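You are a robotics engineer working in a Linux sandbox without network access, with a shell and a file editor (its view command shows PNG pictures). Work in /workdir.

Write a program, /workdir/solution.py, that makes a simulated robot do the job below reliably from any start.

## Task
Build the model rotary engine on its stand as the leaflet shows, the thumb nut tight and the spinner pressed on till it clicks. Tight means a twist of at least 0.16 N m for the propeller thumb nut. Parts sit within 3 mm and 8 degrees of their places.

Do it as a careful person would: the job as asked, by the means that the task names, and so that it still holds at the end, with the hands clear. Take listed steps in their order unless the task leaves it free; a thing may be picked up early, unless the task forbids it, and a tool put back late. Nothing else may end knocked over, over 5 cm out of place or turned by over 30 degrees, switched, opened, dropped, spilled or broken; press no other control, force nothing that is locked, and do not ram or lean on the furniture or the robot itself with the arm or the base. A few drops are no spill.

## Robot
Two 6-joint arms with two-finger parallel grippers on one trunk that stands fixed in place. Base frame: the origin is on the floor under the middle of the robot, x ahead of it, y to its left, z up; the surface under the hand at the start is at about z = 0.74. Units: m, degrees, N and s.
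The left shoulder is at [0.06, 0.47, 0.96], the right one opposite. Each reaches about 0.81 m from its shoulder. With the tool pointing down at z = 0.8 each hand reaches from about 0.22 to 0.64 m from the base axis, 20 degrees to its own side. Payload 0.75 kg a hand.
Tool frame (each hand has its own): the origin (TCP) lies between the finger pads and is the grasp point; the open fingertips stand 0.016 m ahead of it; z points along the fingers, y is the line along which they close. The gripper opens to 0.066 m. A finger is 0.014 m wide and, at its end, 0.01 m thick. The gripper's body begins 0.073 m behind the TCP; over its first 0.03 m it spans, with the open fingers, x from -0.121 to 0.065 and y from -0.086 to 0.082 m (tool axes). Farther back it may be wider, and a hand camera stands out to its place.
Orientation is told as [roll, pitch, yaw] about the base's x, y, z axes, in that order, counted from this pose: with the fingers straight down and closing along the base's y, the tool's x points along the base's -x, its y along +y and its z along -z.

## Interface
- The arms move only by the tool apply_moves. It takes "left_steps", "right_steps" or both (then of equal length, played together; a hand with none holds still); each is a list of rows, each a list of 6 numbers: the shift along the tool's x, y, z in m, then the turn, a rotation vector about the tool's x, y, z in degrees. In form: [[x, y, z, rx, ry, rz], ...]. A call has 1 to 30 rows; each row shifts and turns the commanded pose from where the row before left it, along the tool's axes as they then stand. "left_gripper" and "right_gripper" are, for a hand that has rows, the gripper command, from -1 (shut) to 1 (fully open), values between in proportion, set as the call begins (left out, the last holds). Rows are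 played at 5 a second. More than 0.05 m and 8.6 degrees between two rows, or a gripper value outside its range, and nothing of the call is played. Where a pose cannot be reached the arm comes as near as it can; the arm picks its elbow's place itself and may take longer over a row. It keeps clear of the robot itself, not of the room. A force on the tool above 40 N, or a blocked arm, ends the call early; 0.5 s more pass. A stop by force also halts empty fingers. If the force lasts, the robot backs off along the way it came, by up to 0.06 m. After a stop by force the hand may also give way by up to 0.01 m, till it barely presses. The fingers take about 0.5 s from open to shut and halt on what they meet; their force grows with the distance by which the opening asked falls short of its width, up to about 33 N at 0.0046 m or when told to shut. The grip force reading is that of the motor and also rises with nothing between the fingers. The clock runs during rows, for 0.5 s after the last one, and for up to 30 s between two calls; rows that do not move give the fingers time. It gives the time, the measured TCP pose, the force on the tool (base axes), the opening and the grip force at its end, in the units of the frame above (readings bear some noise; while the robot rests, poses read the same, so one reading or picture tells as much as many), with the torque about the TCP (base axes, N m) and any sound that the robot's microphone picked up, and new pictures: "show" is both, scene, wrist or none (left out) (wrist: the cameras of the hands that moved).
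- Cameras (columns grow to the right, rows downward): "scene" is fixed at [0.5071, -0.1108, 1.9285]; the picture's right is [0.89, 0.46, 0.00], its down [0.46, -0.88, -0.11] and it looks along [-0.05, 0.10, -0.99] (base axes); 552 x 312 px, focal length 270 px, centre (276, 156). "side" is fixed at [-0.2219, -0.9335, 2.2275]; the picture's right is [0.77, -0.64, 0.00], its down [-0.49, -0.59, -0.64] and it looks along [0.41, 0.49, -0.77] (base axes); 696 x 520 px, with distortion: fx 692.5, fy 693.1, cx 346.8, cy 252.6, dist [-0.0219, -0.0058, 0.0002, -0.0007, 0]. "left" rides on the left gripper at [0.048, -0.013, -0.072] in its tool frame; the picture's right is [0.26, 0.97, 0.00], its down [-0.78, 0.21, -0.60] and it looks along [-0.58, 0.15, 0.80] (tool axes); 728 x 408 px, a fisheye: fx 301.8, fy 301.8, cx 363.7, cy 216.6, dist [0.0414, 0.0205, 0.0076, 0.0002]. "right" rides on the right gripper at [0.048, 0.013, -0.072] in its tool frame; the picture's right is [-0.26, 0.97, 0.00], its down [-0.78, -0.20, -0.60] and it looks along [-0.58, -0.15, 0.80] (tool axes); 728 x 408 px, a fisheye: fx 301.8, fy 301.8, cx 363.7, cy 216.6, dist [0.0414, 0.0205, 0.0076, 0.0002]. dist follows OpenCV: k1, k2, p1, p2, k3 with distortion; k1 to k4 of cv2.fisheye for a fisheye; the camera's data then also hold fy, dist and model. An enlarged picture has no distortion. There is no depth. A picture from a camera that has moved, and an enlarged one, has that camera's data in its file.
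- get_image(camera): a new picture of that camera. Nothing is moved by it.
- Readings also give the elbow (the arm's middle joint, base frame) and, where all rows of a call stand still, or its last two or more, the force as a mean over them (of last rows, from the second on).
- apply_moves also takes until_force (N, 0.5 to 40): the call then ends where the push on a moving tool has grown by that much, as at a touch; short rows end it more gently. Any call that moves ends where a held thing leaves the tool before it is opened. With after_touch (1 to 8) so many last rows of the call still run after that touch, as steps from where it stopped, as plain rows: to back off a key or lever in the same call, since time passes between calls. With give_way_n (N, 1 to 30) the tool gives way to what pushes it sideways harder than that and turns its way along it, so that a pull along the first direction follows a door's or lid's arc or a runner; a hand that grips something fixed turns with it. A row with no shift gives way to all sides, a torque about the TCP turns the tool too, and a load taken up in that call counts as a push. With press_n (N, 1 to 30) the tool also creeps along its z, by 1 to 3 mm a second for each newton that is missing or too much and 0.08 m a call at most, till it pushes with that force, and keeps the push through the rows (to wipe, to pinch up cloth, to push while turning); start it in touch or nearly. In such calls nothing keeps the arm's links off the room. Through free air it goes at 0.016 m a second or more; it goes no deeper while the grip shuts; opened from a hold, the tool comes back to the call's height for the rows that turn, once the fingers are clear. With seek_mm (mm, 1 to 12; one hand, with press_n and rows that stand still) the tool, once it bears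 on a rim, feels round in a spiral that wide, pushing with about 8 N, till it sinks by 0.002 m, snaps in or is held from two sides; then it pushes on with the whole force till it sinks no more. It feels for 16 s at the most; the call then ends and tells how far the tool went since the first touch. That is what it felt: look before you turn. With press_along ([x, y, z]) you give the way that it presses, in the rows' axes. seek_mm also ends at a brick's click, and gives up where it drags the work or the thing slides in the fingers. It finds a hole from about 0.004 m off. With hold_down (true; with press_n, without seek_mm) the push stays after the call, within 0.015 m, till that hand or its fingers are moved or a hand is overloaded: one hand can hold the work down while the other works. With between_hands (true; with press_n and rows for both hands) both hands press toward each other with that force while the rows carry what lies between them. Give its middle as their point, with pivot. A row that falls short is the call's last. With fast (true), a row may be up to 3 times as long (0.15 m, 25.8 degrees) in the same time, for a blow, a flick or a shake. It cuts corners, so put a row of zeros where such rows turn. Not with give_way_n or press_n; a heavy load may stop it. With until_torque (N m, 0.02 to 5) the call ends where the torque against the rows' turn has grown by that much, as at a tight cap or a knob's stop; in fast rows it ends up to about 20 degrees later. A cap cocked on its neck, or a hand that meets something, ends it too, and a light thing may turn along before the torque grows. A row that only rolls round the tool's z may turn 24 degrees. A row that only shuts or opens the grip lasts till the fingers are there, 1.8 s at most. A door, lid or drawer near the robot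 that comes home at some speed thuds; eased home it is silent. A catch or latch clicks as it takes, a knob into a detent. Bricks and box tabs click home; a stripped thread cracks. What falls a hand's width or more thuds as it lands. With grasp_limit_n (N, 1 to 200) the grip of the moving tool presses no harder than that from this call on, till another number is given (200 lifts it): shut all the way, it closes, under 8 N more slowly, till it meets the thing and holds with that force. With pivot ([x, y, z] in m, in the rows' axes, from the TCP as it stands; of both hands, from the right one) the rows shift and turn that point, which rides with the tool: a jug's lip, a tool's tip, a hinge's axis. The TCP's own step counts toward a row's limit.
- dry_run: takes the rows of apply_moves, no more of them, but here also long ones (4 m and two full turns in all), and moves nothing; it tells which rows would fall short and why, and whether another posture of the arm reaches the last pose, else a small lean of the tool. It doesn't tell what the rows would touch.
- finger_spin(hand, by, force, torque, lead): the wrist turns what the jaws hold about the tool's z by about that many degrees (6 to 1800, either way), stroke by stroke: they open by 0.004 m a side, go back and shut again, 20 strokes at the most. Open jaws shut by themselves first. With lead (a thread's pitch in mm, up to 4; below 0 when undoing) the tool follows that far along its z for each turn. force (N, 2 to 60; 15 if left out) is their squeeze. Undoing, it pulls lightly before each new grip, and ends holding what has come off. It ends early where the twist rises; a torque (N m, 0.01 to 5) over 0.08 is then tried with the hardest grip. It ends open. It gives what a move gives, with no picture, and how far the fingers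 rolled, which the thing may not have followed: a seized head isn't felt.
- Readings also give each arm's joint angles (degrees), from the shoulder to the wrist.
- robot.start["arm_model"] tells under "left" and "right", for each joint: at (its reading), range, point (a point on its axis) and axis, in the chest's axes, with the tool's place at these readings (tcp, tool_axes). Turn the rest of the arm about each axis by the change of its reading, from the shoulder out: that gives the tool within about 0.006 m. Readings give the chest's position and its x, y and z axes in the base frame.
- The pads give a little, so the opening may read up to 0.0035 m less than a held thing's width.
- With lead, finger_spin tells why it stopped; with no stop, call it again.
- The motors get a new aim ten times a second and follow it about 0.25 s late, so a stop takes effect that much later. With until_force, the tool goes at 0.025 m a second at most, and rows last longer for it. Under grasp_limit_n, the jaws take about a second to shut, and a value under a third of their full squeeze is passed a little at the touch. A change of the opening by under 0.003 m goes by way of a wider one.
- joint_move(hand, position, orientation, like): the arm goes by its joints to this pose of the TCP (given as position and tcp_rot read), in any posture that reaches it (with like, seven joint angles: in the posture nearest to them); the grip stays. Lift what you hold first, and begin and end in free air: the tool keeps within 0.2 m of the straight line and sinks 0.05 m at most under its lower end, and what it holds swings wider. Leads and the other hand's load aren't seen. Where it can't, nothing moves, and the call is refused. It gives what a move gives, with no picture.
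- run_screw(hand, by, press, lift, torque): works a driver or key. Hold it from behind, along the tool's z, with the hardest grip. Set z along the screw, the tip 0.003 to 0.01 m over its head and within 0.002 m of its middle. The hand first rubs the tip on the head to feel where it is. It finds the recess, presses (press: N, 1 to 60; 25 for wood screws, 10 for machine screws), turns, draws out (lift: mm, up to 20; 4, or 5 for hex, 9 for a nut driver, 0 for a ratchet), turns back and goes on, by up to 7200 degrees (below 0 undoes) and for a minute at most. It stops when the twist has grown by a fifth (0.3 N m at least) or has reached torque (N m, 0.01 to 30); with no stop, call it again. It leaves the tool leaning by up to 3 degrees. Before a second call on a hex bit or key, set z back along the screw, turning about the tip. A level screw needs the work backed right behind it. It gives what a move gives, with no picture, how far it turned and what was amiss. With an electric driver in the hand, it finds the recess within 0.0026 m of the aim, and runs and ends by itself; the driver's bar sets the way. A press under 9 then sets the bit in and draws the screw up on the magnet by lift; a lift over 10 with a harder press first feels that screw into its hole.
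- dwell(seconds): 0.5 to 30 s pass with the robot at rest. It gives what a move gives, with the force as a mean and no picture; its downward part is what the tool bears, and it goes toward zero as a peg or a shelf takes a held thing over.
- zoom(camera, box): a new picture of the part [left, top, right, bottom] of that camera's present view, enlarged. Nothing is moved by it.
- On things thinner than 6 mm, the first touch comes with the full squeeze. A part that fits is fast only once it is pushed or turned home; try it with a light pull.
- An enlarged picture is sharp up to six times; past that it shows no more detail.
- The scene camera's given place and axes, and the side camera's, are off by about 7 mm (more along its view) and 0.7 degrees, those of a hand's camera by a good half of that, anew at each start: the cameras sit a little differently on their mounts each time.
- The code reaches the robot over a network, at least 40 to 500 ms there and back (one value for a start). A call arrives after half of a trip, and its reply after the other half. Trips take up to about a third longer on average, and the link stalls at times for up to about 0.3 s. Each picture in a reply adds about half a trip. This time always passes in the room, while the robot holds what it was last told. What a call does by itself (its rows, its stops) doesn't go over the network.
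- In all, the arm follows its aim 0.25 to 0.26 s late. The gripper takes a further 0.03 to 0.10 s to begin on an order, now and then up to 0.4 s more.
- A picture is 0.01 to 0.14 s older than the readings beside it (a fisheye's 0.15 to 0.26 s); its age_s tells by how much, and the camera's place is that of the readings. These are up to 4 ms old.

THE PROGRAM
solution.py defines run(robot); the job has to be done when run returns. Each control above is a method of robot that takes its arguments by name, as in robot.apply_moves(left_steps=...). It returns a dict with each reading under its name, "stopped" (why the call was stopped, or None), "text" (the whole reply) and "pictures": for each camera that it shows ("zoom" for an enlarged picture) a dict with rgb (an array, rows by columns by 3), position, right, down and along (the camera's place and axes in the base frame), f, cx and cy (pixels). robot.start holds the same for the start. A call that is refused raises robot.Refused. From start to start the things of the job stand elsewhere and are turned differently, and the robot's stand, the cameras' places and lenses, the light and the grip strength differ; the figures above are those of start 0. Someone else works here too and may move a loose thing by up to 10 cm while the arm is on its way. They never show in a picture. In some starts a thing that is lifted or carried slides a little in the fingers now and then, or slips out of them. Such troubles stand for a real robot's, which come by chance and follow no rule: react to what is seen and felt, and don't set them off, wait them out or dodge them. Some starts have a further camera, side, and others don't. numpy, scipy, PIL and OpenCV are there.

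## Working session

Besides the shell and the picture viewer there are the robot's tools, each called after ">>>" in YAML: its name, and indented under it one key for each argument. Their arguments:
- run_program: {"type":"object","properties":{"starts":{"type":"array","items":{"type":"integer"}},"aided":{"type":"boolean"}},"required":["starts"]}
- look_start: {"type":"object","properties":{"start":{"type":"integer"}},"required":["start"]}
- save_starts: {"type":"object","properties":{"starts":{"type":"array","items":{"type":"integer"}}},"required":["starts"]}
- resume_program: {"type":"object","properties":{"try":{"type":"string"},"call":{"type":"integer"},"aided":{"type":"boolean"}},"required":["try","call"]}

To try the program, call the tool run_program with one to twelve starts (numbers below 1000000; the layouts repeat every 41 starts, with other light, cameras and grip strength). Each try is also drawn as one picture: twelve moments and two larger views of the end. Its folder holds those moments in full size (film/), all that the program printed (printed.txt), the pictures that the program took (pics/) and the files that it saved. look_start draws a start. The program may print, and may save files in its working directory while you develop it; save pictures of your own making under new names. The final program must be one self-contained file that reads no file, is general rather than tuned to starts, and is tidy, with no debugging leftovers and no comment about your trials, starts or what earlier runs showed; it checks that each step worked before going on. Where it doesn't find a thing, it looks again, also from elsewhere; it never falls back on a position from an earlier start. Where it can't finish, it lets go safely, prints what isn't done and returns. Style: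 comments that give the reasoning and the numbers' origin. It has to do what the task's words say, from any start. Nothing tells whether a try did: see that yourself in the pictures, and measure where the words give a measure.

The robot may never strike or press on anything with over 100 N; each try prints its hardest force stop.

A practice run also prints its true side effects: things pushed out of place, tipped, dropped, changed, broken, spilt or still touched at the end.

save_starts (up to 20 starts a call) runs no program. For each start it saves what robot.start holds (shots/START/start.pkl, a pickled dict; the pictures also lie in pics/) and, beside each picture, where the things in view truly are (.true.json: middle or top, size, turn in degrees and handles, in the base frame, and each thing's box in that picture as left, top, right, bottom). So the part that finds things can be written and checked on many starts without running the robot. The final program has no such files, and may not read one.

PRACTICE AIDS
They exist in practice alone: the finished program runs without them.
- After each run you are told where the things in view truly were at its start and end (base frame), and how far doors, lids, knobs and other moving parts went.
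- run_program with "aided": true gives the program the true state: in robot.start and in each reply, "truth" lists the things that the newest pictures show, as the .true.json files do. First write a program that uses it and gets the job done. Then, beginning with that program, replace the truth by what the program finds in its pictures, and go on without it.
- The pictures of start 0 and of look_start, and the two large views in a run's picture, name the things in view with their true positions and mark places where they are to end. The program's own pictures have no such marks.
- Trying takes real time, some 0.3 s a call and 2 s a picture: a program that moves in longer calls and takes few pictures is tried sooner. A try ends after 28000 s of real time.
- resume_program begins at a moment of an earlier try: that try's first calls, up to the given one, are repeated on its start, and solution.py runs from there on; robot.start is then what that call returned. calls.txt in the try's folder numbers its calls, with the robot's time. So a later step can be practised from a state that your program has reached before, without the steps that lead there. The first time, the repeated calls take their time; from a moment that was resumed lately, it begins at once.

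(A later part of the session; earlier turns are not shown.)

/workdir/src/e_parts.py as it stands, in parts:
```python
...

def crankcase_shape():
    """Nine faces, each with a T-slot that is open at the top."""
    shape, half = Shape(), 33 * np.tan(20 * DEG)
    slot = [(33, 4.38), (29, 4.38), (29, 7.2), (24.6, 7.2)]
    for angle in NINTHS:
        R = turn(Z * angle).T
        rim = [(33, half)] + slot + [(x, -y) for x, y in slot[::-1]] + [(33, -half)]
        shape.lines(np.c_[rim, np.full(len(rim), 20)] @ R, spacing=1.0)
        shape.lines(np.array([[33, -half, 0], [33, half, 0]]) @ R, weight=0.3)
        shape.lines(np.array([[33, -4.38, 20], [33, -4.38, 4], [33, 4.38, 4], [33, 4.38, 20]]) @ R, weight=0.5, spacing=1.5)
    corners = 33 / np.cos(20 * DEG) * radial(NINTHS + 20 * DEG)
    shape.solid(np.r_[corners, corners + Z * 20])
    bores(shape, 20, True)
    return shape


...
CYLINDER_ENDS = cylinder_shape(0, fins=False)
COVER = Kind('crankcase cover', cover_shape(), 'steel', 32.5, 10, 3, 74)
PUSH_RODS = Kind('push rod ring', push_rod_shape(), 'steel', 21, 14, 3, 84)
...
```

```bash
cd /workdir; for d in runs/02[5-7]* runs/030*; do awk -v d=${d#runs/} '/choose crankcase/{c=$0; sub(/.*choose /,"",c); sub(/ at .*/,"",c); k=1} /choose (cyl|prop|push|wash|intake|mount|thumb|spinn)/{k=0} / at grasp/{g=$0; sub(/.*at grasp/,"",g)} / shut /&&k{s=$0; sub(/.*shut /,"",s); print substr(d,2,2) substr(d,10), c, g, "=>", s; k=0}' $d/log.txt; done | sed 's/  */ /g; s/\[ /[/g; s/ \]/]/g; s/crankcase cover/COV/; s/crankcase/CC/; s/cost [0-9.]* *//; s/ (right|left)//' | sed -E 's/ (right|left)//; s/(=> [0-9.]+) .*/\1/' | sort -k2,2 -s | cut -c1-120
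```

```text
2545 CC checks 2 z [0.72 0.26 -0.64] tip [-14.42 -5.25 5.48] q [52. 61. 49. -1. 23. 10.] [0.57 -0.87 -1.94 -0.6 0.66 0.4
2547 CC checks 2 z [0.54 0.2 -0.82] tip [-15.28 -5.56 4.48] q [52. 55. 54. -2. 34. 4.] [-0.45 -0.35 -1.55 1.46 -1.47 0.2
2547 CC checks 2 z [0.38 0.66 -0.64] tip [-7.67 -13.29 5.48] q [40. 61. 49. 53. 45. -79.] [-0.14 0.6 -0.57 0.78 -2.03 -0
2548 CC checks 2 z [0.47 0.17 -0.87] tip [-15.51 -5.64 4.1] q [49. 50. 62. -3. 37. -5.] [-1.68 -0.95 0.29 -0.29 0.01 -0.
2586 CC checks 2 z [0.72 0.26 -0.64] tip [-14.42 -5.25 5.48] q [52. 59. 52. -4. 21. 13.] [0.62 0.4 0.52 -0.17 0.53 -0.04
2645 CC checks 2 z [0.72 0.26 -0.64] tip [-11.6 -4.22 5.48] q [52. 60. 51. -4. 22. 13.] [-1.2 -0.08 -2.59 -0.34 0.31 -0.
2647 CC checks 2 z [0.54 0.2 -0.82] tip [-12.46 -4.54 4.48] q [52. 55. 54. -1. 34. 3.] [-0.15 -1.12 -1.4 -0.1 0.47 0.01]
2647 CC checks 2 z [0.38 0.66 -0.64] tip [-6.17 -10.69 5.48] q [40. 61. 49. 53. 45. -79.] [0.1 0.9 0.03 -0.45 0.8 -0.25]
2648 CC checks 2 z [0.32 0.12 -0.94] tip [-13.05 -4.75 3.28] q [48. 49. 61. -3. 50. -7.] [-0.92 -0.97 -1.73 0.92 -2.06 -
2686 CC checks 2 z [0.72 0.26 -0.64] tip [-11.6 -4.22 5.48] q [52. 60. 50. -4. 23. 14.] [-0.79 0.08 -2.82 -0.41 0.44 0.1
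27124 CC z [0.47 0.17 -0.87] tip [-13. -5. 4.] [-0.98 0.19 -0.98 -0.1 0.29 -0.08] => 62.5
27206 CC z [0.47 0.17 -0.87] tip [-13. -5. 4.] [-0.15 0.08 -0.22 -0.05 0.23 0.06] => 62.1
27209 CC z [0.72 0.26 -0.64] tip [-12. -4. 5.] [-1. -1.05 -2.9 -0.09 0.16 0.25] => 62.9
30410 CC z [0.47 0.17 -0.87] tip [-12. -4. 4.] [-0.23 0.32 -0.06 0.17 0.37 0.32] => 62.6
30411 CC z [0.47 0.17 -0.87] tip [-12. -4. 4.] [-1.04 0.46 -1.36 -0.08 0.46 -0.09] => 62.5
30412 CC z [0.47 0.17 -0.87] tip [-12. -4. 4.] [-0.89 -1.68 -2.53 0.11 -0.39 -0.31] => 62.6
30415 CC z [-0.09 -0.49 -0.87] tip [2. 12. 4.] [1.27 -0.79 3.35 1.56 -1.72 0.56] => 62.9
30423 CC z [0.6 0.22 -0.77] tip [-11. -4. 5.] [-0.2 -0. -0.61 -0.12 0.17 -0.03] => 62.6
30427 CC z [0.47 0.17 -0.87] tip [-12. -4. 4.] [0.22 -0.64 -3.3 0.37 -0.14 0.09] => 63.0
30432 CC z [0.47 0.17 -0.87] tip [-12. -4. 4.] [-1.11 0.66 -0.93 0.69 -1.85 0.28] => 62.8
30449 CC z [0.47 0.17 -0.87] tip [-12. -4. 4.] [1.31 -2.67 -2.89 -0.19 0.15 -0.33] => 62.5
2548 COV checks 2 z [-0.09 -0.49 -0.87] tip [2.87 16.25 4.1] q [49. 48. 62. -3. 40. -5.] [0.01 0.21 0.22 -0.54 0.27 -0.0
2548 COV checks 2 z [0.47 0.17 -0.87] tip [-15.51 -5.64 4.1] q [49. 48. 62. -3. 40. -5.] [-0.3 -0.27 -0.25 0.23 -0.58 0.
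2586 COV checks 2 z [0.21 -0.37 -0.91] tip [-8.36 14.47 3.7] q [40. 30. 94. -7. 29. 17.] [0.81 -0.42 0.52 0.3 0.06 -0.38
2586 COV checks 2 z [-0.1 -0.56 -0.82] tip [2.82 16.01 4.48] q [28. 31. 96. 45. 30. -74.] [-1.33 0.7 -0.08 0.15 0.11 -0.
2586 COV checks 2 z [-0.49 -0.41 -0.77] tip [12.24 10.27 4.84] q [22. 46. 70. 45. 66. -105.] [-0.32 1.21 -0.27 -0.45 -0.
2648 COV checks 4 z [0.25 -0.43 -0.87] tip [-4.75 8.23 4.1] q [40. 50. 58. 23. 55. -66.] [-3.36 0.99 -2.41 -0.37 -0.09 0
2686 COV checks 2 z [-0.09 -0.49 -0.87] tip [1.65 9.36 4.1] q [30. 33. 91. 34. 35. -62.] [0.74 2.66 -2.42 -0.14 -0.18 -0
27124 COV z [-0.1 -0.56 -0.82] tip [2. 9. 4.] [-0.36 0.59 -0.12 -0.58 0.41 0.32] => 0.0
27124 COV z [0.47 0.17 -0.87] tip [-9. -3. 4.] [-0.49 -3.55 -2.52 0.02 0.22 0.17] => 62.5
27209 COV z [0.25 -0.43 -0.87] tip [-5. 8. 4.] [-0.85 0.88 -0.49 0.2 0.19 -0.03] => 62.8
27209 COV z [0.4 0.14 -0.91] tip [-9. -3. 4.] [-1.57 -1.74 -3.15 0.1 0.07 -0.14] => 62.8
27209 COV z [0.09 -0.15 -0.98] tip [-5. 9. 2.] [1.19 0.5 4.18 -2.61 -1.06 -0.32] => 0.0
27209 COV z [0.25 -0.43 -0.87] tip [-5. 8. 4.] [0.81 0.67 -2.19 -0.13 0.05 -0.39] => 63.4
30412 COV z [0.25 -0.43 -0.87] tip [-3. 6. 4.] [-0.98 0.51 -2.31 0.07 0.05 0.2] => 64.1
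30423 COV z [0.6 0.22 -0.77] tip [-6. -2. 5.] [-0.98 -1.44 -2.65 -0.24 0.2 -0.] => 60.2
30427 COV z [0.54 0.2 -0.82] tip [-6. -2. 4.] [-1.17 -0.21 0.55 0.59 -2.42 0.14] => 0.3
30427 COV z [0.6 -0.22 -0.77] tip [-6. 2. 5.] [-0.2 -1.71 1.92 -0.16 0.62 -0.82] => 0.1
30449 COV z [0.47 0.17 -0.87] tip [-6. -2. 4.] [-0.86 -0.41 -2.06 -0.04 0.23 -0.19] => 64.7
```

```bash
cd /workdir; wc -l src/*.py; cat ed.py; cat lg.sh; nproc; free -m
```

```text
   111 src/a_geom.py
   150 src/b_grid.py
   426 src/c_arm.py
   252 src/d_shape.py
   227 src/e_parts.py
    31 src/f_survey.py
   356 src/g_find.py
   135 src/h_bench.py
   332 src/i_plan.py
   497 src/j_hands.py
   241 src/k_build.py
   220 src/l_top.py
  2978 total
def sub(path, old, new):
    path='/workdir/src/'+path+'.py'; s=open(path).read(); assert s.count(old)==1, (path, s.count(old), old[:70]); open(path,'w').write(s.replace(old,new))
def func(path, name, new):
    """replace a whole def (method or function) by name; new='' deletes"""
    import re
    path='/workdir/src/'+path+'.py'; L=open(path).read().split('\n')
    i=[k for k,l in enumerate(L) if re.match(r'\s*def %s\('%name,l)]; assert len(i)==1,(name,i); i=i[0]
    ind=len(L[i])-len(L[i].lstrip()); j=i+1
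    while j<len(L) and (not L[j].strip() or len(L[j])-len(L[j].lstrip())>ind): j+=1
    while not L[j-1].strip(): j-=1
    L[i:j]=new.strip('\n').split('\n') if new else []
    open(path,'w').write('\n'.join(L))
def append(path,new):
    open('/workdir/src/'+path+'.py','a').write(new)
#!/bin/bash
# lg.sh run maxlevel [grep]
for d in $(ls -d /workdir/runs/$1); do echo "## $d"; awk -F'|' -v m=${2:-0} '!/^[0-9]\|/ || $1<=m' $d/log.txt | sed 's/^[0-9]|//; s/  */ /g; s/\[ /[/g; s/ \]/]/g' | grep -E "${3:-.}"; done
2
               total        used        free      shared  buff/cache   available
Mem:            3987         372        3560          13         308        3614
Swap:              0           0           0
```

```bash
cd /workdir; cat src/l_top.py
```

```text
from k_build import *

# ---------------------------------------------------------------- the thumb nut and the spinner

THREAD_TOP, PITCH = 135 * MM, 1.25 * MM     # where the nut meets the thread, and how far a turn takes it
NUT_OPENING = 44 * MM
TIGHT = 0.24            # N m: half as much again as is asked, yet within what the weakest grip can hold
LIGHT_GRIP = 12         # N: slips at about 0.15 N m, so that a quick stroke can't overtighten

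Swing = collections.namedtuple('Swing', 'arm grasp yaws')


class Finisher(Builder):
    """The shaft is beyond the reach of an upright hand, so a slanting hand swings round the nut, stroke by stroke."""

    def centred(self, height, yaw=0.0):
        return pose(self.stand.pose[:3, 3] * [1, 1, 0] + Z * height, turn(Z * yaw))

    def best_swing(self):
        """The hand, the grasp and the falling yaws that give the longest strokes, high or low on the thread."""
        options, yaws = [], np.arange(220, -221, -5) * DEG
        for arm, pitch, flip in itertools.product(self.arms, np.arange(0, 51, 5) * DEG, (0, np.pi)):
            grasp = gripping(np.array([9 * np.sin(pitch), 0, 4 + 5 * np.sin(pitch)]) * MM, turn(-Y * pitch) @ HAND_DOWN @ turn(Z * flip))
            poses = np.array([[self.centred(height, yaw) @ grasp for yaw in yaws] for height in (NUT.seat, SHAFT_TOP * MM)])
            good = np.all(arm.strain(poses) < 3, 0)
            good[1:] &= np.abs(np.diff(arm.rough(poses), axis=1)).max((0, 2)) < 12 * DEG
            space = Space(self.bench, arm, self.bench.all(NUT))
            good[good] = [space.hand(T, NUT_OPENING) > 1.5 * MM for T in poses[0][good]]
            run = max((list(run) for ok, run in itertools.groupby(range(len(yaws)), good.__getitem__) if ok), key=len, default=[])
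            spare = max(len(run) - 29, 0) // 2
            options.append(Swing(arm, grasp, yaws[run[spare:len(run) - spare]]))
        best = max(options, key=lambda swing: len(swing.yaws))
        if len(best.yaws) < 6:
            raise Trouble('no hand can turn the thumb nut')
        return best

    def height_of(self, thing, arm, low, high):
        """How high a part sits on the shaft, by one hand's camera; None if it doesn't show."""
        view = arm.zoom_on(np.concatenate([extent(Thing(thing.kind, self.centred(height), None), 10 * MM) for height in (low, high)]))
        hiding = self.occluders(view, thing)
        fit = Thing(thing.kind, self.centred((low + high) / 2), None)
        across = unit(np.cross(Z, view.pose[:3, 3] - fit.middle))
        fit.slide_to_fit([view], [hiding], np.array([Z, across]), max((high - low) / 2, 4 * MM))
        fit.spread = spread_of(0.5 * MM, 0.5 * DEG)
        share = fit.measure(view, 1 * MM, hiding)
        log('  height', thing.kind.name, (fit.pose[:3, 3] - self.stand.pose[:3, 3]) / MM, '%.2f' % share, level=1); show('h', view, fit)  #dev
        return fit.pose[2, 3] if share > 0.45 else None

    def bring_nut(self):
        goals = [Goal(self.centred(THREAD_TOP, yaw), 0, 30 * MM) for yaw in np.arange(0, 360, 10) * DEG]
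        T = self.thread(self.fetch(NUT, next(iter(self.bench.loose(NUT)), None), goals), 6)
        self.slide_down(T)
        self.let_go(T)

    def stroke(self, nut, swing, yaws, grip, torque, most=np.inf):
        """Takes hold of the nut and turns it through some yaws, or till the twist has grown by a torque.

        With most, it goes a few degrees at a time, and also ends where the twist reads more than that.
        Returns the angle turned, and the twist last read, which counts as infinite if it stopped the turn.
        """
        arm, start = swing.arm, self.centred(nut.pose[2, 3], yaws[0]) @ swing.grasp

        def path(angles, lift=0.0):
            return [arm.toward(T, arm.rough(T)) for T in (self.centred(nut.pose[2, 3] + lift, yaw) @ swing.grasp for yaw in angles)]

        def yaw_now():
            return np.mean(swing.yaws) + wrap(heading(arm.tool() @ inv(swing.grasp)) - np.mean(swing.yaws))

        arm.follow(path(np.linspace(yaw_now(), yaws[0], int(abs(yaws[0] - yaw_now()) / (8 * DEG)) + 2)[1:], 4 * MM), still=1)
        if not arm.settle(start, 1.2 * MM, 1.5 * MM, 2 * DEG):
            arm.jump(arm.aim)       # a stop may have left the commanded pose elsewhere than it is reckoned
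            arm.settle(start, 1.2 * MM, 1.5 * MM, 2 * DEG)
        self.check(arm)
        before = gap(self.centred(nut.pose[2, 3], yaws[0]), arm.tool() @ inv(swing.grasp)) / U  #dev
        arm.send([], opening=0, still=4, grasp_limit_n=grip)
        width, tw = arm.opening, []  #dev
        rows = 4 if most < np.inf else len(yaws)
        for first in range(1, len(yaws), rows) if arm.opening > 2 * NUT.radius - 4.5 * MM else ():
            # Till the thread has caught, the nut needs a little push.
            arm.follow(path(yaws[first:first + rows]), push=-Z * (0.5 + self.bench.setbacks) * (nut.pose[2, 3] > THREAD_TOP - PITCH),
                       until_torque=torque)
            tw.append(arm.twist)  #dev
            if arm.stopped or arm.twist > most:
                break
        turned, twist = yaws[0] - yaw_now(), np.inf if 'torque' in (arm.stopped or '') else arm.twist
        log(' stroke %.0f' % (turned / DEG), twist, tw, 'op %.1f %.1f' % (width / MM, arm.opening / MM), before[:3], gap(self.centred(nut.pose[2, 3], yaw_now()), arm.tool() @ inv(swing.grasp))[:3] / MM, 'h %.2f' % (nut.pose[2, 3] / MM))  #dev
        held = arm.opening > 2 * NUT.radius - 5 * MM and (twist == np.inf or not arm.stopped)
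        arm.follow([arm.q], opening=NUT_OPENING, still=2, grasp_limit_n=200)
        if not held:
            raise Trouble('the fingers lose the thumb nut')
        return turned, twist

    def follow_nut(self, nut, arm):
        """Measures the nut's height with the watching camera, and its place with the working hand's."""
        height = self.height_of(nut, self.other(arm), nut.pose[2, 3] - 5 * MM, nut.pose[2, 3] + 3 * MM)
        nut.pose = self.centred(height or nut.pose[2, 3])
        self.find_model(nut, [arm.zoom_on(extent(nut, 12 * MM))], nut.middle, nut.pose, 5 * MM)
        return height

    def fit_nut(self):
        nut = self.deliver(self.bring_nut)
        swing = self.best_swing()
        arm, yaws = swing.arm, swing.yaws
        log('swing', arm.side, swing.grasp[:3, 2], yaws[[0, -1]] / DEG)  #dev
        poses = [self.centred(nut.pose[2, 3], yaw) @ swing.grasp for yaw in np.linspace(yaws[0], yaws[-1], 7)]
        self.go(arm, shifted(poses[0], 30 * MM * way_out(poses[0])), NUT_OPENING)
        self.watch(arm, extent(nut, 1 * MM), poses[::-1])
        self.take_bearings(arm)
        self.follow_nut(nut, arm)
        # Quick, light strokes till the nut is within a turn of its seat.
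        free, turned, start = [], 0, nut.pose[2, 3]
        while nut.pose[2, 3] > NUT.seat + PITCH:
            angle, twist = self.stroke(nut, swing, np.linspace(yaws[0], yaws[-1], int((yaws[0] - yaws[-1]) / (7 * DEG)) + 2), LIGHT_GRIP, 0.1)
            nut.pose, turned = shifted(nut.pose, -Z * PITCH * angle / (2 * np.pi)), turned + max(angle, 30 * DEG)
            free += [twist] * int(0 < twist < 0.2)
            self.follow_nut(nut, arm)
            if start - nut.pose[2, 3] < PITCH * (turned / (4 * np.pi) - 1):
                raise Trouble('the thumb nut does not run down the thread')
        # Slow, firm strokes till two in a row are stopped by the twist; the second must hardly turn.
        firm, stops = yaws[max(len(yaws) // 2 - 5, 0)] - np.arange(0, min(51 * DEG, yaws[0] - yaws[-1]), 2 * DEG), 0
        most = np.median(free + [0.11]) + TIGHT - 0.03      # the joints' friction shows in the reading of a free turn as well
        for _ in range(24):
            angle, twist = self.stroke(nut, swing, firm, 200, TIGHT, most)
            stops = stops + 1 if twist > most else 0
            self.follow_nut(nut, arm)
            if stops > 1 and angle < 25 * DEG and nut.pose[2, 3] < NUT.seat + SEATED:
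                break
        else:
            raise Trouble('the thumb nut does not get tight')
        self.probe(nut, swing, firm)  #dev
        self.shift(arm, 35 * MM * way_out(arm.tool()))
        self.pending = None

    def probe(self, *_): pass  #dev

    def clicked(self):
        """The spinner snaps as it goes home, and pops if it comes off again."""
        return [sound for sound in self.sounds if sound in ('snap', 'click', 'pop')][-1:] in (['snap'], ['click'])

    def press_spinner(self, T):
        """Presses the held spinner on, gently at first, and opens the fingers before they can draw it off again."""
        arm = self.holder
        for force in (1, 2, 3, 4, 6, 8, 11):
            if self.clicked():
                break
            arm.follow([arm.toward(self.tool_for(shifted(T, Z * max(self.above(T) - 2 * MM, 0))), arm.q)], push=-force * Z, still=2)
            log(' press', force, gap(T, self.carried().pose) / U)  #dev
            self.check(arm)
        arm.send([], opening=opening_for(SPINNER), still=3)
        self.let_go(T)

    def bring_spinner(self):
        goals = [Goal(self.centred(SPINNER.seat, yaw), 0, 24 * MM) for yaw in np.arange(0, 360, 10) * DEG]
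        goal = self.fetch(SPINNER, next(iter(self.bench.loose(SPINNER)), None), goals)
        self.sounds.clear()
        self.press_spinner(self.thread(goal, 4, self.bench.all(NUT)[0]))

    def fit_spinner(self):
        spinner = self.deliver(self.bring_spinner)
        if not self.clicked():
            move = choose(self.bench, self.arms, spinner, [Goal(self.seat(), 0, 0)])
            if move is None:
                raise Trouble('no hand can press the spinner on')
            self.grasp(move.arm, spinner, move.grasp)
            self.guide = shifted(self.seat(), Z * (SHAFT_TOP * MM - SPINNER.seat))
            self.press_spinner(self.seat())
            self.find_placed(False)
        if not self.clicked() or spinner.pose[2, 3] > SPINNER.seat + 3 * MM:
            raise Trouble('the spinner does not click on')
        self.pending = None

    # ---- the whole job

    def fit_cylinder(self, number):
        self.slots = self.slots or slot_order(self.bench, self.arms, self.bench.all(CRANKCASE)[0])
        self.fit(self.bring_cylinder, self.slots[number])

    def steps(self):
        """The leaflet's steps in their order, by name."""
        def discs(*kinds):
            return {kind.name: functools.partial(self.fit, self.bring_disc, kind) for kind in kinds}

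        return {**discs(RING, INTAKE, CRANKCASE), **{'cylinder %d' % (n + 1): functools.partial(self.fit_cylinder, n) for n in range(9)},
                **discs(COVER, PUSH_RODS, BOSS, PROPELLER, WASHER), NUT.name: self.fit_nut, SPINNER.name: self.fit_spinner}

    def stand_back(self):
        """Ends with both hands empty and away from the model, whatever went before."""
        for step in ([self.recover] * 2 + [self.lay_down_here] if self.holder else []) + [self.park]:
            try:
                step()
            except (Trouble, self.robot.Refused) as trouble:
                print('While standing back:', trouble)

    def lay_down_here(self):
        """The last resort for a held thing: it is lowered till it touches something, and let go."""
        if self.holder:
            self.holder.sink(shifted(self.holder.tool(), -Z * self.carried().cloud()[:, 2].min()))
            self.let_go(self.carried().pose)

    def park(self):
        for arm in sorted(self.arms, key=lambda arm: -arm.tool()[2, 3]) if self.bench else ():
            self.travel(arm, arm.solve(self.parking(arm)))


def run(robot):
    job = Finisher(robot)
    left = job.steps()
    try:
        job.survey()
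        save(job, 'survey')  #dev
        for name, step in list(left.items()):
            log('STEP', name)  #dev
            job.attempt(step)
            del left[name]
            save(job, name.replace(' ', '_'))  #dev
        print('The engine is built.')
    except (Trouble, robot.Refused) as trouble:
        print('Stopped, because %s. Not done: %s.' % (trouble, ', '.join(left)))
    finally:
        job.stand_back()
```

```bash
cd /workdir; cat src/j_hands.py
```

```text
from i_plan import *

# ---------------------------------------------------------------- looking round, and handling one thing


def extent(thing, margin, whole=False):
    """Points round the part of a thing that matters in a close picture."""
    if whole or thing.kind is CYLINDER:
        points = thing.cloud()[::7]
    else:
        points = apply(thing.pose, thing.kind.radius * radial(np.arange(16) * np.pi / 8) + np.arange(16)[:, None] % 2 * Z * thing.kind.height)
    return (points[:, None] + margin * np.r_[np.eye(3), -np.eye(3)]).reshape(-1, 3)


def spine(arm, q):
    """Points along an arm from its tool to its elbow."""
    here, _, joints = arm.true_chain(q)
    return np.r_[np.linspace(here[:3, 3], joints[4], 4), np.linspace(joints[4], joints[2], 4)]


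class Hands:
    """Both arms at the bench. One thing is held at a time; grip is its pose in the holder's tool frame."""

    def __init__(self, robot):
        self.robot, self.sounds = robot, []
        self.arms = [Arm(robot, side, pose(Z * MAT_HEIGHT), self.sounds) for side in ('right', 'left')]
        self.bench = self.holder = self.held = self.grip = None
        self.guide = None       # the pose in which the held thing sits on a shaft or in a slot, while it does

    def other(self, arm):
        return self.arms[arm is self.arms[0]]

    @property
    def stand(self):
        return self.bench.all(STAND)[0]

    @staticmethod
    def parking(arm):
        return hand_down([0.3, np.sign(arm.shoulder[1]) * 0.47, 0.25])

    # ---- the first look round

    def survey(self):
        """Looks over the mat with each hand's camera in turn. The same pictures teach each arm its errors."""
        for arm in self.arms:
            arm.jump(arm.solve(self.parking(arm)))
        middle = None
        for _ in range(3):
            if middle is None:
                cameras = [name for name in ('scene', 'side') if name in self.robot.start['pictures']]
                middle = find_mat([self.robot.get_image(camera=name)['pictures'][name] for name in cameras])
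        if middle is None:
            raise Trouble('the mat is not to be seen')
        views, stands = [], []
        for arm in self.arms:
            way, own = np.sign(arm.shoulder[1]), []
            # Swinging the hand between pictures tells the camera's seat from the joints' offsets.
            for x, y, swing in ((-1, 2, 40), (-1, 1, -70), (-1, 0, 0), (1, 0, 30), (1, 1, -40), (1, 2, 70)):
                arm.follow(arm.line(arm.looking(middle + [0.1 * x, 0.19 * y * way, 0], 0.36, -way * swing * DEG)), learn=True, still=3)
                own.append(wide_view(arm))
                arm.sight(own[-1])
            arm.follow(arm.line(self.parking(arm)))
            if len(arm.sightings) < 4:
                raise Trouble('the %s camera does not show the grid' % arm.side)
            arm.calibrate()
            for view in own:
                arm.place(view)
            stands += Bench(middle).search(own, [STAND])
            views += own
        if len(stands) < 2:
            raise Trouble('the stand is not to be seen')
        # Each arm knows its place only up to whole squares; the stand ties the two together.
        self.arms[1].shift_frame(np.round((stands[0].middle - stands[1].middle) / GRID) * GRID * [1, 1, 0])
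        for view in views:
            self.arms[view.side == 'left'].place(view)
            view.__dict__.pop('fingers', None)
        self.bench = Bench(middle, self.arms)
        self.bench.measure(views)
        self.bench.search(views)
        if not self.bench.all(STAND):
            raise Trouble('the stand is not to be seen')
        self.stand.placed = True
        for view in views: show('survey', view)  #dev
        for t in self.bench.things: log(t.kind.name, t.pose[:3, 3] / MM, 'yaw %.0f tilt %.0f merit %.2f' % (heading(t.pose) / DEG, t.tilt / DEG, t.merit), level=1)  #dev

    # ---- moving about

    def go(self, arm, T, opening=None):
        """Takes a hand to a pose in free air, after sending the other one aside if it is in the way."""
        goal, other = arm.solve(T, 0), self.other(arm)
        if goal is None:
            raise Trouble('a place is out of the %s arm\'s reach' % arm.side)
        swept = np.concatenate([spine(arm, q) for q in np.linspace(arm.q, goal, 8)])
        if (norm(swept[:, None] - spine(other, other.q)).min() < 0.19 and other is not self.holder
                and norm(gap(other.tool(), self.parking(other))[:3]) > 0.05):
            self.travel(other, other.solve(self.parking(other)))
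        self.travel(arm, goal, opening)

    def travel(self, arm, goal, opening=None):
        loaded = arm is self.holder
        space = Space(self.bench, arm, [self.held], self.other(arm))
        path = space.route(goal, max(arm.opening, opening or 0), apply(self.grip, self.held.kind.cloud[::3]) if loaded else None)
        arm.follow(path, learn=True, opening=opening, still=2)
        self.check(arm)
        if np.abs(arm.q - goal).max() > 3 * DEG:        # a joint's limit on the way has reset the commanded pose
            log('  astray', (arm.q - goal) / DEG)  #dev
            arm.jump(goal)
            self.check(arm)

    def slipped(self):
        return self.holder.opening < width_of(self.held.kind) - 12 * MM

    def check(self, arm):
        if arm is self.holder and self.slipped():
            raise Trouble('the %s slipped out of the fingers' % self.held.kind.name)
        if arm.stopped:
            raise Trouble('the %s arm was stopped: %s' % (arm.side, arm.stopped))

    def shift(self, arm, by, **options):
        """A straight move nearby."""
        T = shifted(arm.tool(), by)
        arm.follow(arm.line(T, 10 * MM) or [arm.toward(T, arm.q)], **options)
        self.check(arm)

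    def take_bearings(self, arm):
        """Sights the mat's grid from the present posture, since an arm's errors change with its posture."""
        grid = self.bench.middle + np.stack(np.meshgrid(*[np.arange(-size, size, 0.02) for size in MAT_SIZE / 2], 0), -1).reshape(-1, 3)
        local = apply(inv(arm.tool()), grid)
        seen = apply(inv(arm.camera()), grid)
        pixels, size = to_pixels(arm.lens, seen), np.array(arm.lens['rgb'].shape[1::-1])
        clear = (np.all((pixels > 0) & (pixels < size), 1) & (unit(seen)[:, 2] > 0.5)
                 & ~fingers_shape(arm.opening).hides(local, arm.camera_seat()[:3, 3]))
        if clear.sum() > 30:
            middle = np.clip(np.average(pixels[clear], 0, norm(seen[clear]) ** -3), 140, size - 140)
            view, before = arm.zoom([*(middle - 140), *(middle + 140)]), arm.tool()
            ok = arm.sight(view)
            log('  bearings', arm.side, ok, gap(before, arm.tool()) / U, gap(arm.camera(), arm.sightings[-1][1]) / U, level=1); show('bearings', view)  #dev

    def face(self, arm, point, distance, lean=0.0, aside=0.0):
        """Turns a camera onto a point, from farther off where the hand would come too near to something."""
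        space = Space(self.bench, arm, [self.held])
        for more in (0, 0.04, 0.08, 0.13):
            T = arm.looking(point, distance + more, 0, lean, aside)
            if T is not None and space.hand(T, FULL_OPENING) > 20 * MM:
                if norm(gap(arm.tool(), T)) > 0.03:
                    self.go(arm, T, FULL_OPENING)
                return True
        return False

    def watch(self, worker, points, poses, load=None):
        """Sets the other hand's camera where it sees some points past the working hand, at the first of its poses.

        It keeps clear of that hand in all of them. Each camera tells least along its own line of sight,
        so the two best look square to each other. load is the held thing's shape, if that may hide the points.
        """
        arm, middle = self.other(worker), points.mean(0)
        screen = Shape().add(fingers_shape(worker.opening), poses[0]).add(BODIES[worker.side], poses[0])
        if load:
            screen.add(load, poses[0] @ self.grip)
        for part in self.bench.things:
            if part.placed and part.kind is not STAND:
                screen.add(part.kind.sketch, part.pose)
        own = unit(((poses[0] @ worker.seat)[:3, 3] - middle)[:2])
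        space = Space(self.bench, arm, [self.held], more=[apply(T, HAND_CLOUDS[worker.side]) for T in [worker.tool(), *poses]])
        spines = np.concatenate([spine(worker, worker.rough(T)) for T in poses])
        options = [arm.looking(middle, distance, 0, lean * DEG, aside * DEG) for distance in (0.22, 0.28, 0.36, 0.46)
                   for lean in (35, 50, 60, 70) for aside in (-40, -20, 0, 20, 40)]
        options = [T for T in options if T is not None]
        sight = unit(apply(inv(arm.tool()), middle) - arm.seat[:3, 3])
        options += [arm.tool()] * int(sight @ unit([0, 0, 0.085] - arm.seat[:3, 3]) > np.cos(12 * DEG))

        def cost(T):
            eye = (T @ arm.seat)[:3, 3]
            return (5 * screen.hides(points, eye, 0.0).mean() + 3 * (unit((eye - middle)[:2]) @ own) ** 2 + 5 * norm(eye - middle)
                    + 2 * unit(eye - middle)[2] ** 2 + 0.2 * min(arm.strain(T), 5) + 0.5 * (norm(gap(arm.tool(), T)) > 0.01))

        for T in sorted(options, key=cost):
            if space.hand(T, FULL_OPENING) > 25 * MM and norm(spine(arm, arm.rough(T))[:, None] - spines).min() > 0.16:
                eye = (T @ arm.seat)[:3, 3]; log('  watch', unit(eye - middle), '%.2f' % norm(eye - middle), 'own', own, 'hidden %.2f' % screen.hides(points, eye, 0.0).mean(), level=1)  #dev
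                if norm(gap(arm.tool(), T)) > 0.01:
                    self.travel(arm, arm.solve(T, 0), FULL_OPENING)
                return

    # ---- one thing

    def nearest(self, point):
        return min(self.arms, key=lambda arm: norm((point - arm.shoulder)[:2]))

    def inspect(self, thing):
        """Measures a loose thing from two sides. Returns it, or None if it is no longer there."""
        kind, views, arm = thing.kind, [], self.nearest(thing.middle)
        for aside in (-18 * DEG, 18 * DEG):
            if self.face(arm, thing.middle, 0.3 if kind is PROPELLER else 0.2, 8 * DEG, aside):
                self.take_bearings(arm)
                views.append(arm.zoom_on(extent(thing, 25 * MM, kind is PROPELLER)))
        for view in views:
            arm.place(view)
        self.bench.things.remove(thing)
        found = self.bench.search(views, [kind]) if views else []
        for view in views: show('inspect', view, *found)  #dev
        if not found:
            return None
        thing = min(found, key=lambda new: norm(new.middle - thing.middle))
        if kind is CYLINDER:
            exact = fit_cylinder(views, [thing.pose], True)
            thing.pose, thing.spread = exact.pose, exact.spread
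        self.bench.search(views, [PEDESTAL, PEG])
        log(' inspect', kind.name, thing.pose[:3, 3] / MM, 'z', thing.pose[:3, 2], 'merit %.2f' % thing.merit)  #dev
        return thing

    def scan(self, kind, points, distance):
        """Looks at places on the bench from above till one more of a kind turns up."""
        views = []
        for point in points:
            arm = self.nearest(point)
            if self.face(arm, point, distance):
                views.append(wide_view(arm))
                arm.sight(views[-1])
                show('scan', views[-1])  #dev
                found = self.bench.search(views[-3:], [kind])
                if found:
                    return found[0]
        return None

    def look_for(self, kind, thing=None):
        """Finds a loose thing afresh: where it was last seen, then round that place, then all over the mat."""
        x, y = np.meshgrid([-0.1, 0.1], [-0.36, -0.18, 0, 0.18, 0.36])
        everywhere = self.bench.middle + np.c_[x.ravel(), y.ravel(), 0 * x.ravel()]
        last = self.bench.middle if thing is None else thing.middle * [1, 1, 0]
        near = last + 0.09 * np.r_[[0 * Z], radial(np.arange(4) * 90 * DEG)] * (thing is not None)
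        for points, distance in (((), 0), (near, 0.36), (sorted(everywhere, key=lambda p: norm(p - last)), 0.28)):
            thing = thing or self.scan(kind, points, distance)
            thing = thing and self.inspect(thing)
            if thing:
                return thing
        raise Trouble('the %s is nowhere to be seen' % kind.name)

    def grasp(self, arm, thing, grasp):
        kind, way, back = thing.kind, way_out(thing.pose @ grasp), backing(thing.kind, thing.pose, grasp)
        self.go(arm, shifted(thing.pose @ grasp, back + 35 * MM * way), opening_for(kind))
        self.take_bearings(arm)
        # A last look, with the camera of the hand that grasps: the errors of that arm then cancel.
        view, before = arm.zoom_on(extent(thing, 8 * MM)), thing.pose
        thing.spread = spread_of([1.5 * MM, 1.5 * MM, 0.5 * MM], np.array([0.5, 0.5, 1]) * DEG)
        share = thing.measure(view, 3 * MM)
        log(' before', gap(before, thing.pose) / U, 'share %.2f' % share, level=1)  #dev
        show('before', view, thing)  #dev
        if share < 0.25:
            raise Trouble('the %s has been moved' % kind.name)
        T = thing.pose @ grasp
        arm.settle(shifted(T, back + (kind.height + 12 * MM) * way), 0.8 * MM, 6 * MM)
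        left = arm.sink(shifted(T, back), way=way)
        self.check(arm)
        if left > 3 * MM:
            raise Trouble('the fingers do not get down beside the %s' % kind.name)
        if kind in CHORDS:
            for share in (0.6, 1):
                arm.creep(gap(arm.tool(), T)[:3] * [share, share, 0], learn=False)
        log(' at grasp', gap(T, arm.tool()) / U, level=1)  #dev
        arm.send([], opening=0, still=4)
        log(' shut', '%.1f' % (arm.opening / MM), arm.squeeze, gap(T, arm.tool()) / U, level=1)  #dev
        self.holder, self.held, self.grip, thing.placed = arm, thing, inv(arm.tool()) @ thing.pose, False
        self.check(arm)

    def pick(self, arm, thing, grasp):
        self.grasp(arm, thing, grasp)
        self.shift(arm, 35 * MM * Z, still=2)
        # The fingers have centred the thing between them.
        self.grip = shifted(self.grip, -Y * apply(self.grip, thing.kind.middle)[1])
        self.find_grip([arm.zoom_on(extent(self.carried(), 12 * MM))], True)

    def carried(self):
        """The held thing, at the pose that the readings and the grip give."""
        self.held.pose = self.holder.tool() @ self.grip
        return self.held

    def tool_for(self, T):
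        """The tool's pose that brings the held thing to a pose."""
        return T @ inv(self.grip)

    def occluders(self, view, without=None):
        """What may hide something from a view: the model so far, and the other arm's hand."""
        shapes = [(part.kind.sketch, part.pose) for part in self.bench.things if part.placed and part is not without]
        arm = self.arms[view.side == 'right']
        return shapes + [(fingers_shape(arm.opening), arm.tool()), (BODIES[arm.side], arm.tool())]

    def find_grip(self, views, new=False):
        """Measures where the thing lies between the fingers. Says whether the pictures showed it well.

        It may have slid along the pads or tipped between them, so a poor fit leads to a wider search.
        """
        tool, kind, expected = self.holder.tool(), self.held.kind, self.carried().pose
        others = [self.occluders(view) for view in views]

        def fitted(T, reaches):
            trial = Thing(kind, T, None)
            for reach in reaches:
                trial.spread = spread_of([reach, 0.8 * MM, reach], np.array([3, 4, 2]) * DEG, tool[:3, :3])
                trial.share = np.mean([trial.measure(view, reach, hiding, kind.shape if reach < 1.1 * MM else None)
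                                       for view, hiding in zip(views, others)])
            return trial

        fits = [fitted(expected, (1.5 * MM, 1 * MM)), fitted(expected, (3 * MM, 1 * MM))]
        if kind is CYLINDER and new:        # it rolls till the pads lie on two of its flats
            seeds = [expected @ spun(X * angle * DEG) for angle in range(-30, 31, 5)]
            seeds.sort(key=lambda T: -self.held.seen(views, T, 1 * MM, CYLINDER_ENDS))
            fits += [fitted(T, (2 * MM, 1 * MM)) for T in seeds[:2]]
        if max(fit.share for fit in fits) < 0.6:
            pad = apply(tool, TIP - 4 * MM * Z)
            seeds = [pose(pad + tool[:3, :3] @ [x * MM, 0, z * MM], turn(tool[:3, 1] * angle * DEG)) @ pose(-pad) @ expected
                     for x in range(-9, 10, 3) for z in range(-6, 10, 3) for angle in range(-14, 15, 7)]
            seeds.sort(key=lambda T: -self.held.seen(views[-1:], T, 1.5 * MM))
            fits += [fitted(T, (3 * MM, 1 * MM)) for T in seeds[:4]]
        best = max(fits, key=lambda fit: fit.share)
        if best.share > 0.3:
            self.grip = inv(tool) @ best.pose
        log(' grip', gap(expected, best.pose) / U, np.array([fit.share for fit in fits]), 'opening %.1f' % (self.holder.opening / MM), 'lean %.0f' % (lean_of(inv(self.grip)) / DEG) if kind is CYLINDER else '', apply(inv(self.grip), TIP) / MM, level=1 - new)  #dev
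        if new: show('grip', views[0], self.carried())  #dev
        return best.share > 0.3

    def relate(self, reference, focus, anchor):
        """Measures the held thing against a part of the model, with both hands' cameras. Says whether both showed.

        Each picture shows both, so the arms' errors cancel. The other hand's picture is first set right by the held thing.
        """
        points = np.r_[extent(self.carried(), 10 * MM), focus]
        side, own = self.other(self.holder).zoom_on(points), self.holder.zoom_on(points)
        seen = self.find_grip([own])
        if self.align(side, self.carried(), self.held.middle):
            self.find_grip([own, side])
        views = [view.without(self.held.kind.sketch, self.carried().pose) for view in (own, side)]
        found = self.find_model(reference, views, focus.mean(0), anchor)
        for view in (side, own): show('relate', view, self.carried(), reference)  #dev
        return found and seen

    def align(self, view, thing, about, more=()):
        """Shifts a view till a thing in it lies at its known pose, and says whether that worked."""
        fit, hiding = Thing(thing.kind, thing.pose, None), self.occluders(view, thing) + list(more)
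        fit.slide_to_fit([view], [hiding], np.array(square_to(unit(about - view.pose[:3, 3]))), 5 * MM)
        for reach in (1.2 * MM, 0.8 * MM):
            fit.spread = spread_of(2 * MM, (0.01 if thing.placed else 0.5) * DEG)
            share = fit.measure(view, reach, hiding, thing.kind.shape, about)
        log('  align', view.side, (fit.middle - thing.middle) / MM, 'share %.2f' % share, level=1)  #dev
        if share > 0.35:
            view.pose = shifted(view.pose, thing.middle - fit.middle)
        view.doubt = spread_of(2 * MM * (share <= 0.35), 0)
        return share > 0.35

    def find_model(self, reference, views, about, anchor, reach=3 * MM):
        """Follows the model by one of its parts, for the stand is heavy but loose. Says whether that part showed.

        The search begins at the same anchor each time, so that one wrong fit can't lead on to a worse one.
        """
        others, fit = [self.occluders(view, reference) for view in views], Thing(reference.kind, anchor, None)
        fit.slide_to_fit(views, others, np.array([X, Y]), reach, 0.1)
        for step in (0.8 * MM, 0.6 * MM):
            fit.spread = spread_of(0.4 * MM, np.array([0.01, 0.01, 1]) * DEG)
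            shares = [fit.measure(view, step, hiding, about=about) for view, hiding in zip(views, others)]
        step = gap(reference.pose, fit.pose)
        log('  model', gap(anchor, fit.pose)[[0, 1, 2, 5]] / U[[0, 1, 2, 5]], np.array(shares), level=1)  #dev
        if max(shares, default=0) < 0.4:
            return False
        for part in self.bench.things:
            if part.placed:
                part.pose = shifted(part.pose, step[:3] * [1, 1, 0])
        reference.pose = reference.pose @ spun(Z * step[5])
        if self.held:       # the model's height is known, so a difference there is the arm's
            self.grip = inv(self.holder.tool()) @ shifted(self.carried().pose, -Z * step[2])
        return True

    def look_round(self, points):
        """Two pictures of some points of the model, slantwise and from different sides."""
        views, arm = [], self.nearest(self.stand.middle)
        for aside in (-25 * DEG, 25 * DEG):
            if self.face(arm, points.mean(0), 0.27, 40 * DEG, aside):
                self.take_bearings(arm)
                views.append(arm.zoom_on(points))
        return views

    def find_stand(self):
        """Measures the stand anew with empty hands, and searches the mat for it if it has been moved far."""
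        for far in (False, True):
            stand = self.stand
            if far:
                arm, views = self.nearest(stand.middle), []
                for aside in (-15 * DEG, 15 * DEG):
                    if self.face(arm, stand.middle, 0.45, 0, aside):
                        views.append(wide_view(arm))
                for moved in Bench(self.bench.middle).search(views, [STAND]):
                    turned = wrap(heading(moved.pose) - heading(stand.pose), 120 * DEG)
                    change = pose(moved.pose[:3, 3] * [1, 1, 0]) @ spun(Z * turned) @ pose(-stand.pose[:3, 3] * [1, 1, 0])
                    for part in self.bench.things:
                        part.pose = change @ part.pose if part.placed else part.pose
            views = self.look_round(np.r_[extent(stand, 10 * MM), [stand.middle + Z * SHAFT_TOP * MM]])
            found = self.find_model(stand, views, stand.middle + 80 * MM * Z, stand.pose, 8 * MM)
            for view in views: show('stand', view, stand)  #dev
            if found:
                return
        raise Trouble('the stand is not to be seen')

    def let_go(self, T):
        """Opens, takes the hand clear, and notes the thing as lying at a pose."""
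        arm, thing = self.holder, self.held
        back = backing(thing.kind, self.carried().pose, inv(self.grip))
        placed = self.guide is not None and self.carried().pose[2, 3] < self.guide[2, 3] - 6 * MM      # too deep to fall off
        arm.follow([arm.q], opening=opening_for(thing.kind, self.guide is None), still=3)
        thing.pose, thing.placed = T, placed
        self.holder = self.held = self.guide = None
        if thing.kind in CHORDS:
            self.shift(arm, back + 1 * MM * Z, still=1)
        self.shift(arm, 30 * MM * way_out(arm.tool()))

    def recover(self):
        """After a mishap: lifts the hands clear, and lays what is still held on the mat."""
        for arm in self.arms:
            arm.send([])
            if arm is self.holder and self.slipped():
                self.carried().pose[2, 3] = 0
                self.holder = self.held = self.guide = None
            if arm is self.holder and self.guide is not None:
                clear = (SHAFT_TOP + 10) * MM if self.held.kind is not CYLINDER else CRANKCASE.seat + 45 * MM
                path = arm.line(self.tool_for(shifted(self.guide, Z * (clear - self.guide[2, 3]))), 6 * MM)
                arm.follow(path or [arm.q], still=2)
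                self.guide = None
            lowest = (self.carried().cloud() if arm is self.holder else apply(arm.tool(), TIP[None]))[:, 2].min()
            near = norm((arm.tool()[:2, 3] - self.stand.pose[:2, 3])) < 0.12
            rise = min((SHAFT_TOP + 10 if near else 40) * MM - lowest, 60 * MM)
            if rise > 0:
                way = Z if arm is self.holder else way_out(arm.tool())
                arm.follow([arm.toward(shifted(arm.tool(), by * way), arm.q) for by in np.linspace(0, rise, 7)[1:]], still=2)
            arm.jump(arm.aim.clip(arm.low, arm.high))
        if self.holder:
            self.find_grip([self.holder.zoom_on(extent(self.carried(), 15 * MM))], True)
            self.put_down()

    def askew(self, goal):
        """A goal on the mat for a thing that sits crooked in the fingers: an upright hand lets go as it touches."""
        kind = self.held.kind
        T = hand_down(0 * Z, heading(goal.seat) - heading(hand_down(0 * Z) @ self.grip)) @ self.grip
        by = (apply(goal.seat, kind.middle) - apply(T, kind.middle)) * [1, 1, 0] + Z * (0.5 * MM - apply(T, kind.cloud)[:, 2].min())
        return Goal(shifted(T, by), goal.cost, goal.rise, goal.seat, True)

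    def put_down(self, wanted=()):
        """Lays the held thing on a free spot, from which one of the moves wanted is easy."""
        arm, thing = self.holder, self.carried()
        goals = spots(self.bench, thing, wanted)
        move = (choose(self.bench, [arm], thing, goals, inv(self.grip), limit=80)
                or choose(self.bench, [arm], thing, [self.askew(goal) for goal in goals], inv(self.grip), limit=80))
        if move is None:
            raise Trouble('there is no free spot for the %s' % thing.kind.name)
        self.go(arm, self.tool_for(shifted(move.goal.pose, 28 * MM * Z)))
        self.take_bearings(arm)
        self.find_grip([arm.zoom_on(extent(self.carried(), 12 * MM))])
        arm.settle(self.tool_for(shifted(move.goal.pose, 14 * MM * Z)), 2 * MM, 4 * MM, 2 * DEG)
        arm.sink(self.tool_for(move.goal.pose), 5 * MM, 0.3 * MM)
        self.check(arm)
        log(' put down', gap(move.goal.seat, self.carried().pose) / U)  #dev
        self.let_go(move.goal.seat)

    def move_aside(self, thing):
        thing = self.look_for(thing.kind, thing)
        move = choose(self.bench, self.arms, thing, spots(self.bench, thing))
        if move is None:
            raise Trouble('the %s is in the way and can\'t be moved' % thing.kind.name)
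        self.pick(move.arm, thing, move.grasp)
        self.put_down()

    def fetch(self, kind, thing, goals):
        """Takes a thing in a grasp that reaches one of the goals, and returns that goal.

        Where no grasp serves both ends well, the thing is first laid elsewhere, or otherwise, on the mat.
        """
        for _ in range(8):
            thing = self.look_for(kind, thing)
            upper = self.bench.lying_on(thing)
            if upper:
                self.move_aside(upper)
                continue
            move, relay = choose(self.bench, self.arms, thing, goals), None
            wanted = functools.cache(lambda: [move for arm in self.arms
                                              if (move := choose(self.bench, [arm], thing, goals, picking=False))])
            if (move is None or move.cost > 6) and wanted():
                relay = choose(self.bench, self.arms, thing, spots(self.bench, thing, wanted()),
                               limit=move.cost - 3 if move else 60)
            if not (move or relay):
                neighbour = self.bench.nearest_to(thing)
                if neighbour is None:
                    raise Trouble('no hand can take the %s as it lies' % kind.name)
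                self.move_aside(neighbour)
                continue
            self.pick((relay or move).arm, thing, (relay or move).grasp)
            move = None if relay else choose(self.bench, [self.holder], thing, goals, inv(self.grip))
            if move:
                return move.goal
            self.bench.setbacks += not relay
            self.put_down(wanted())
        raise Trouble('no grasp brings the %s to its place' % kind.name)
```

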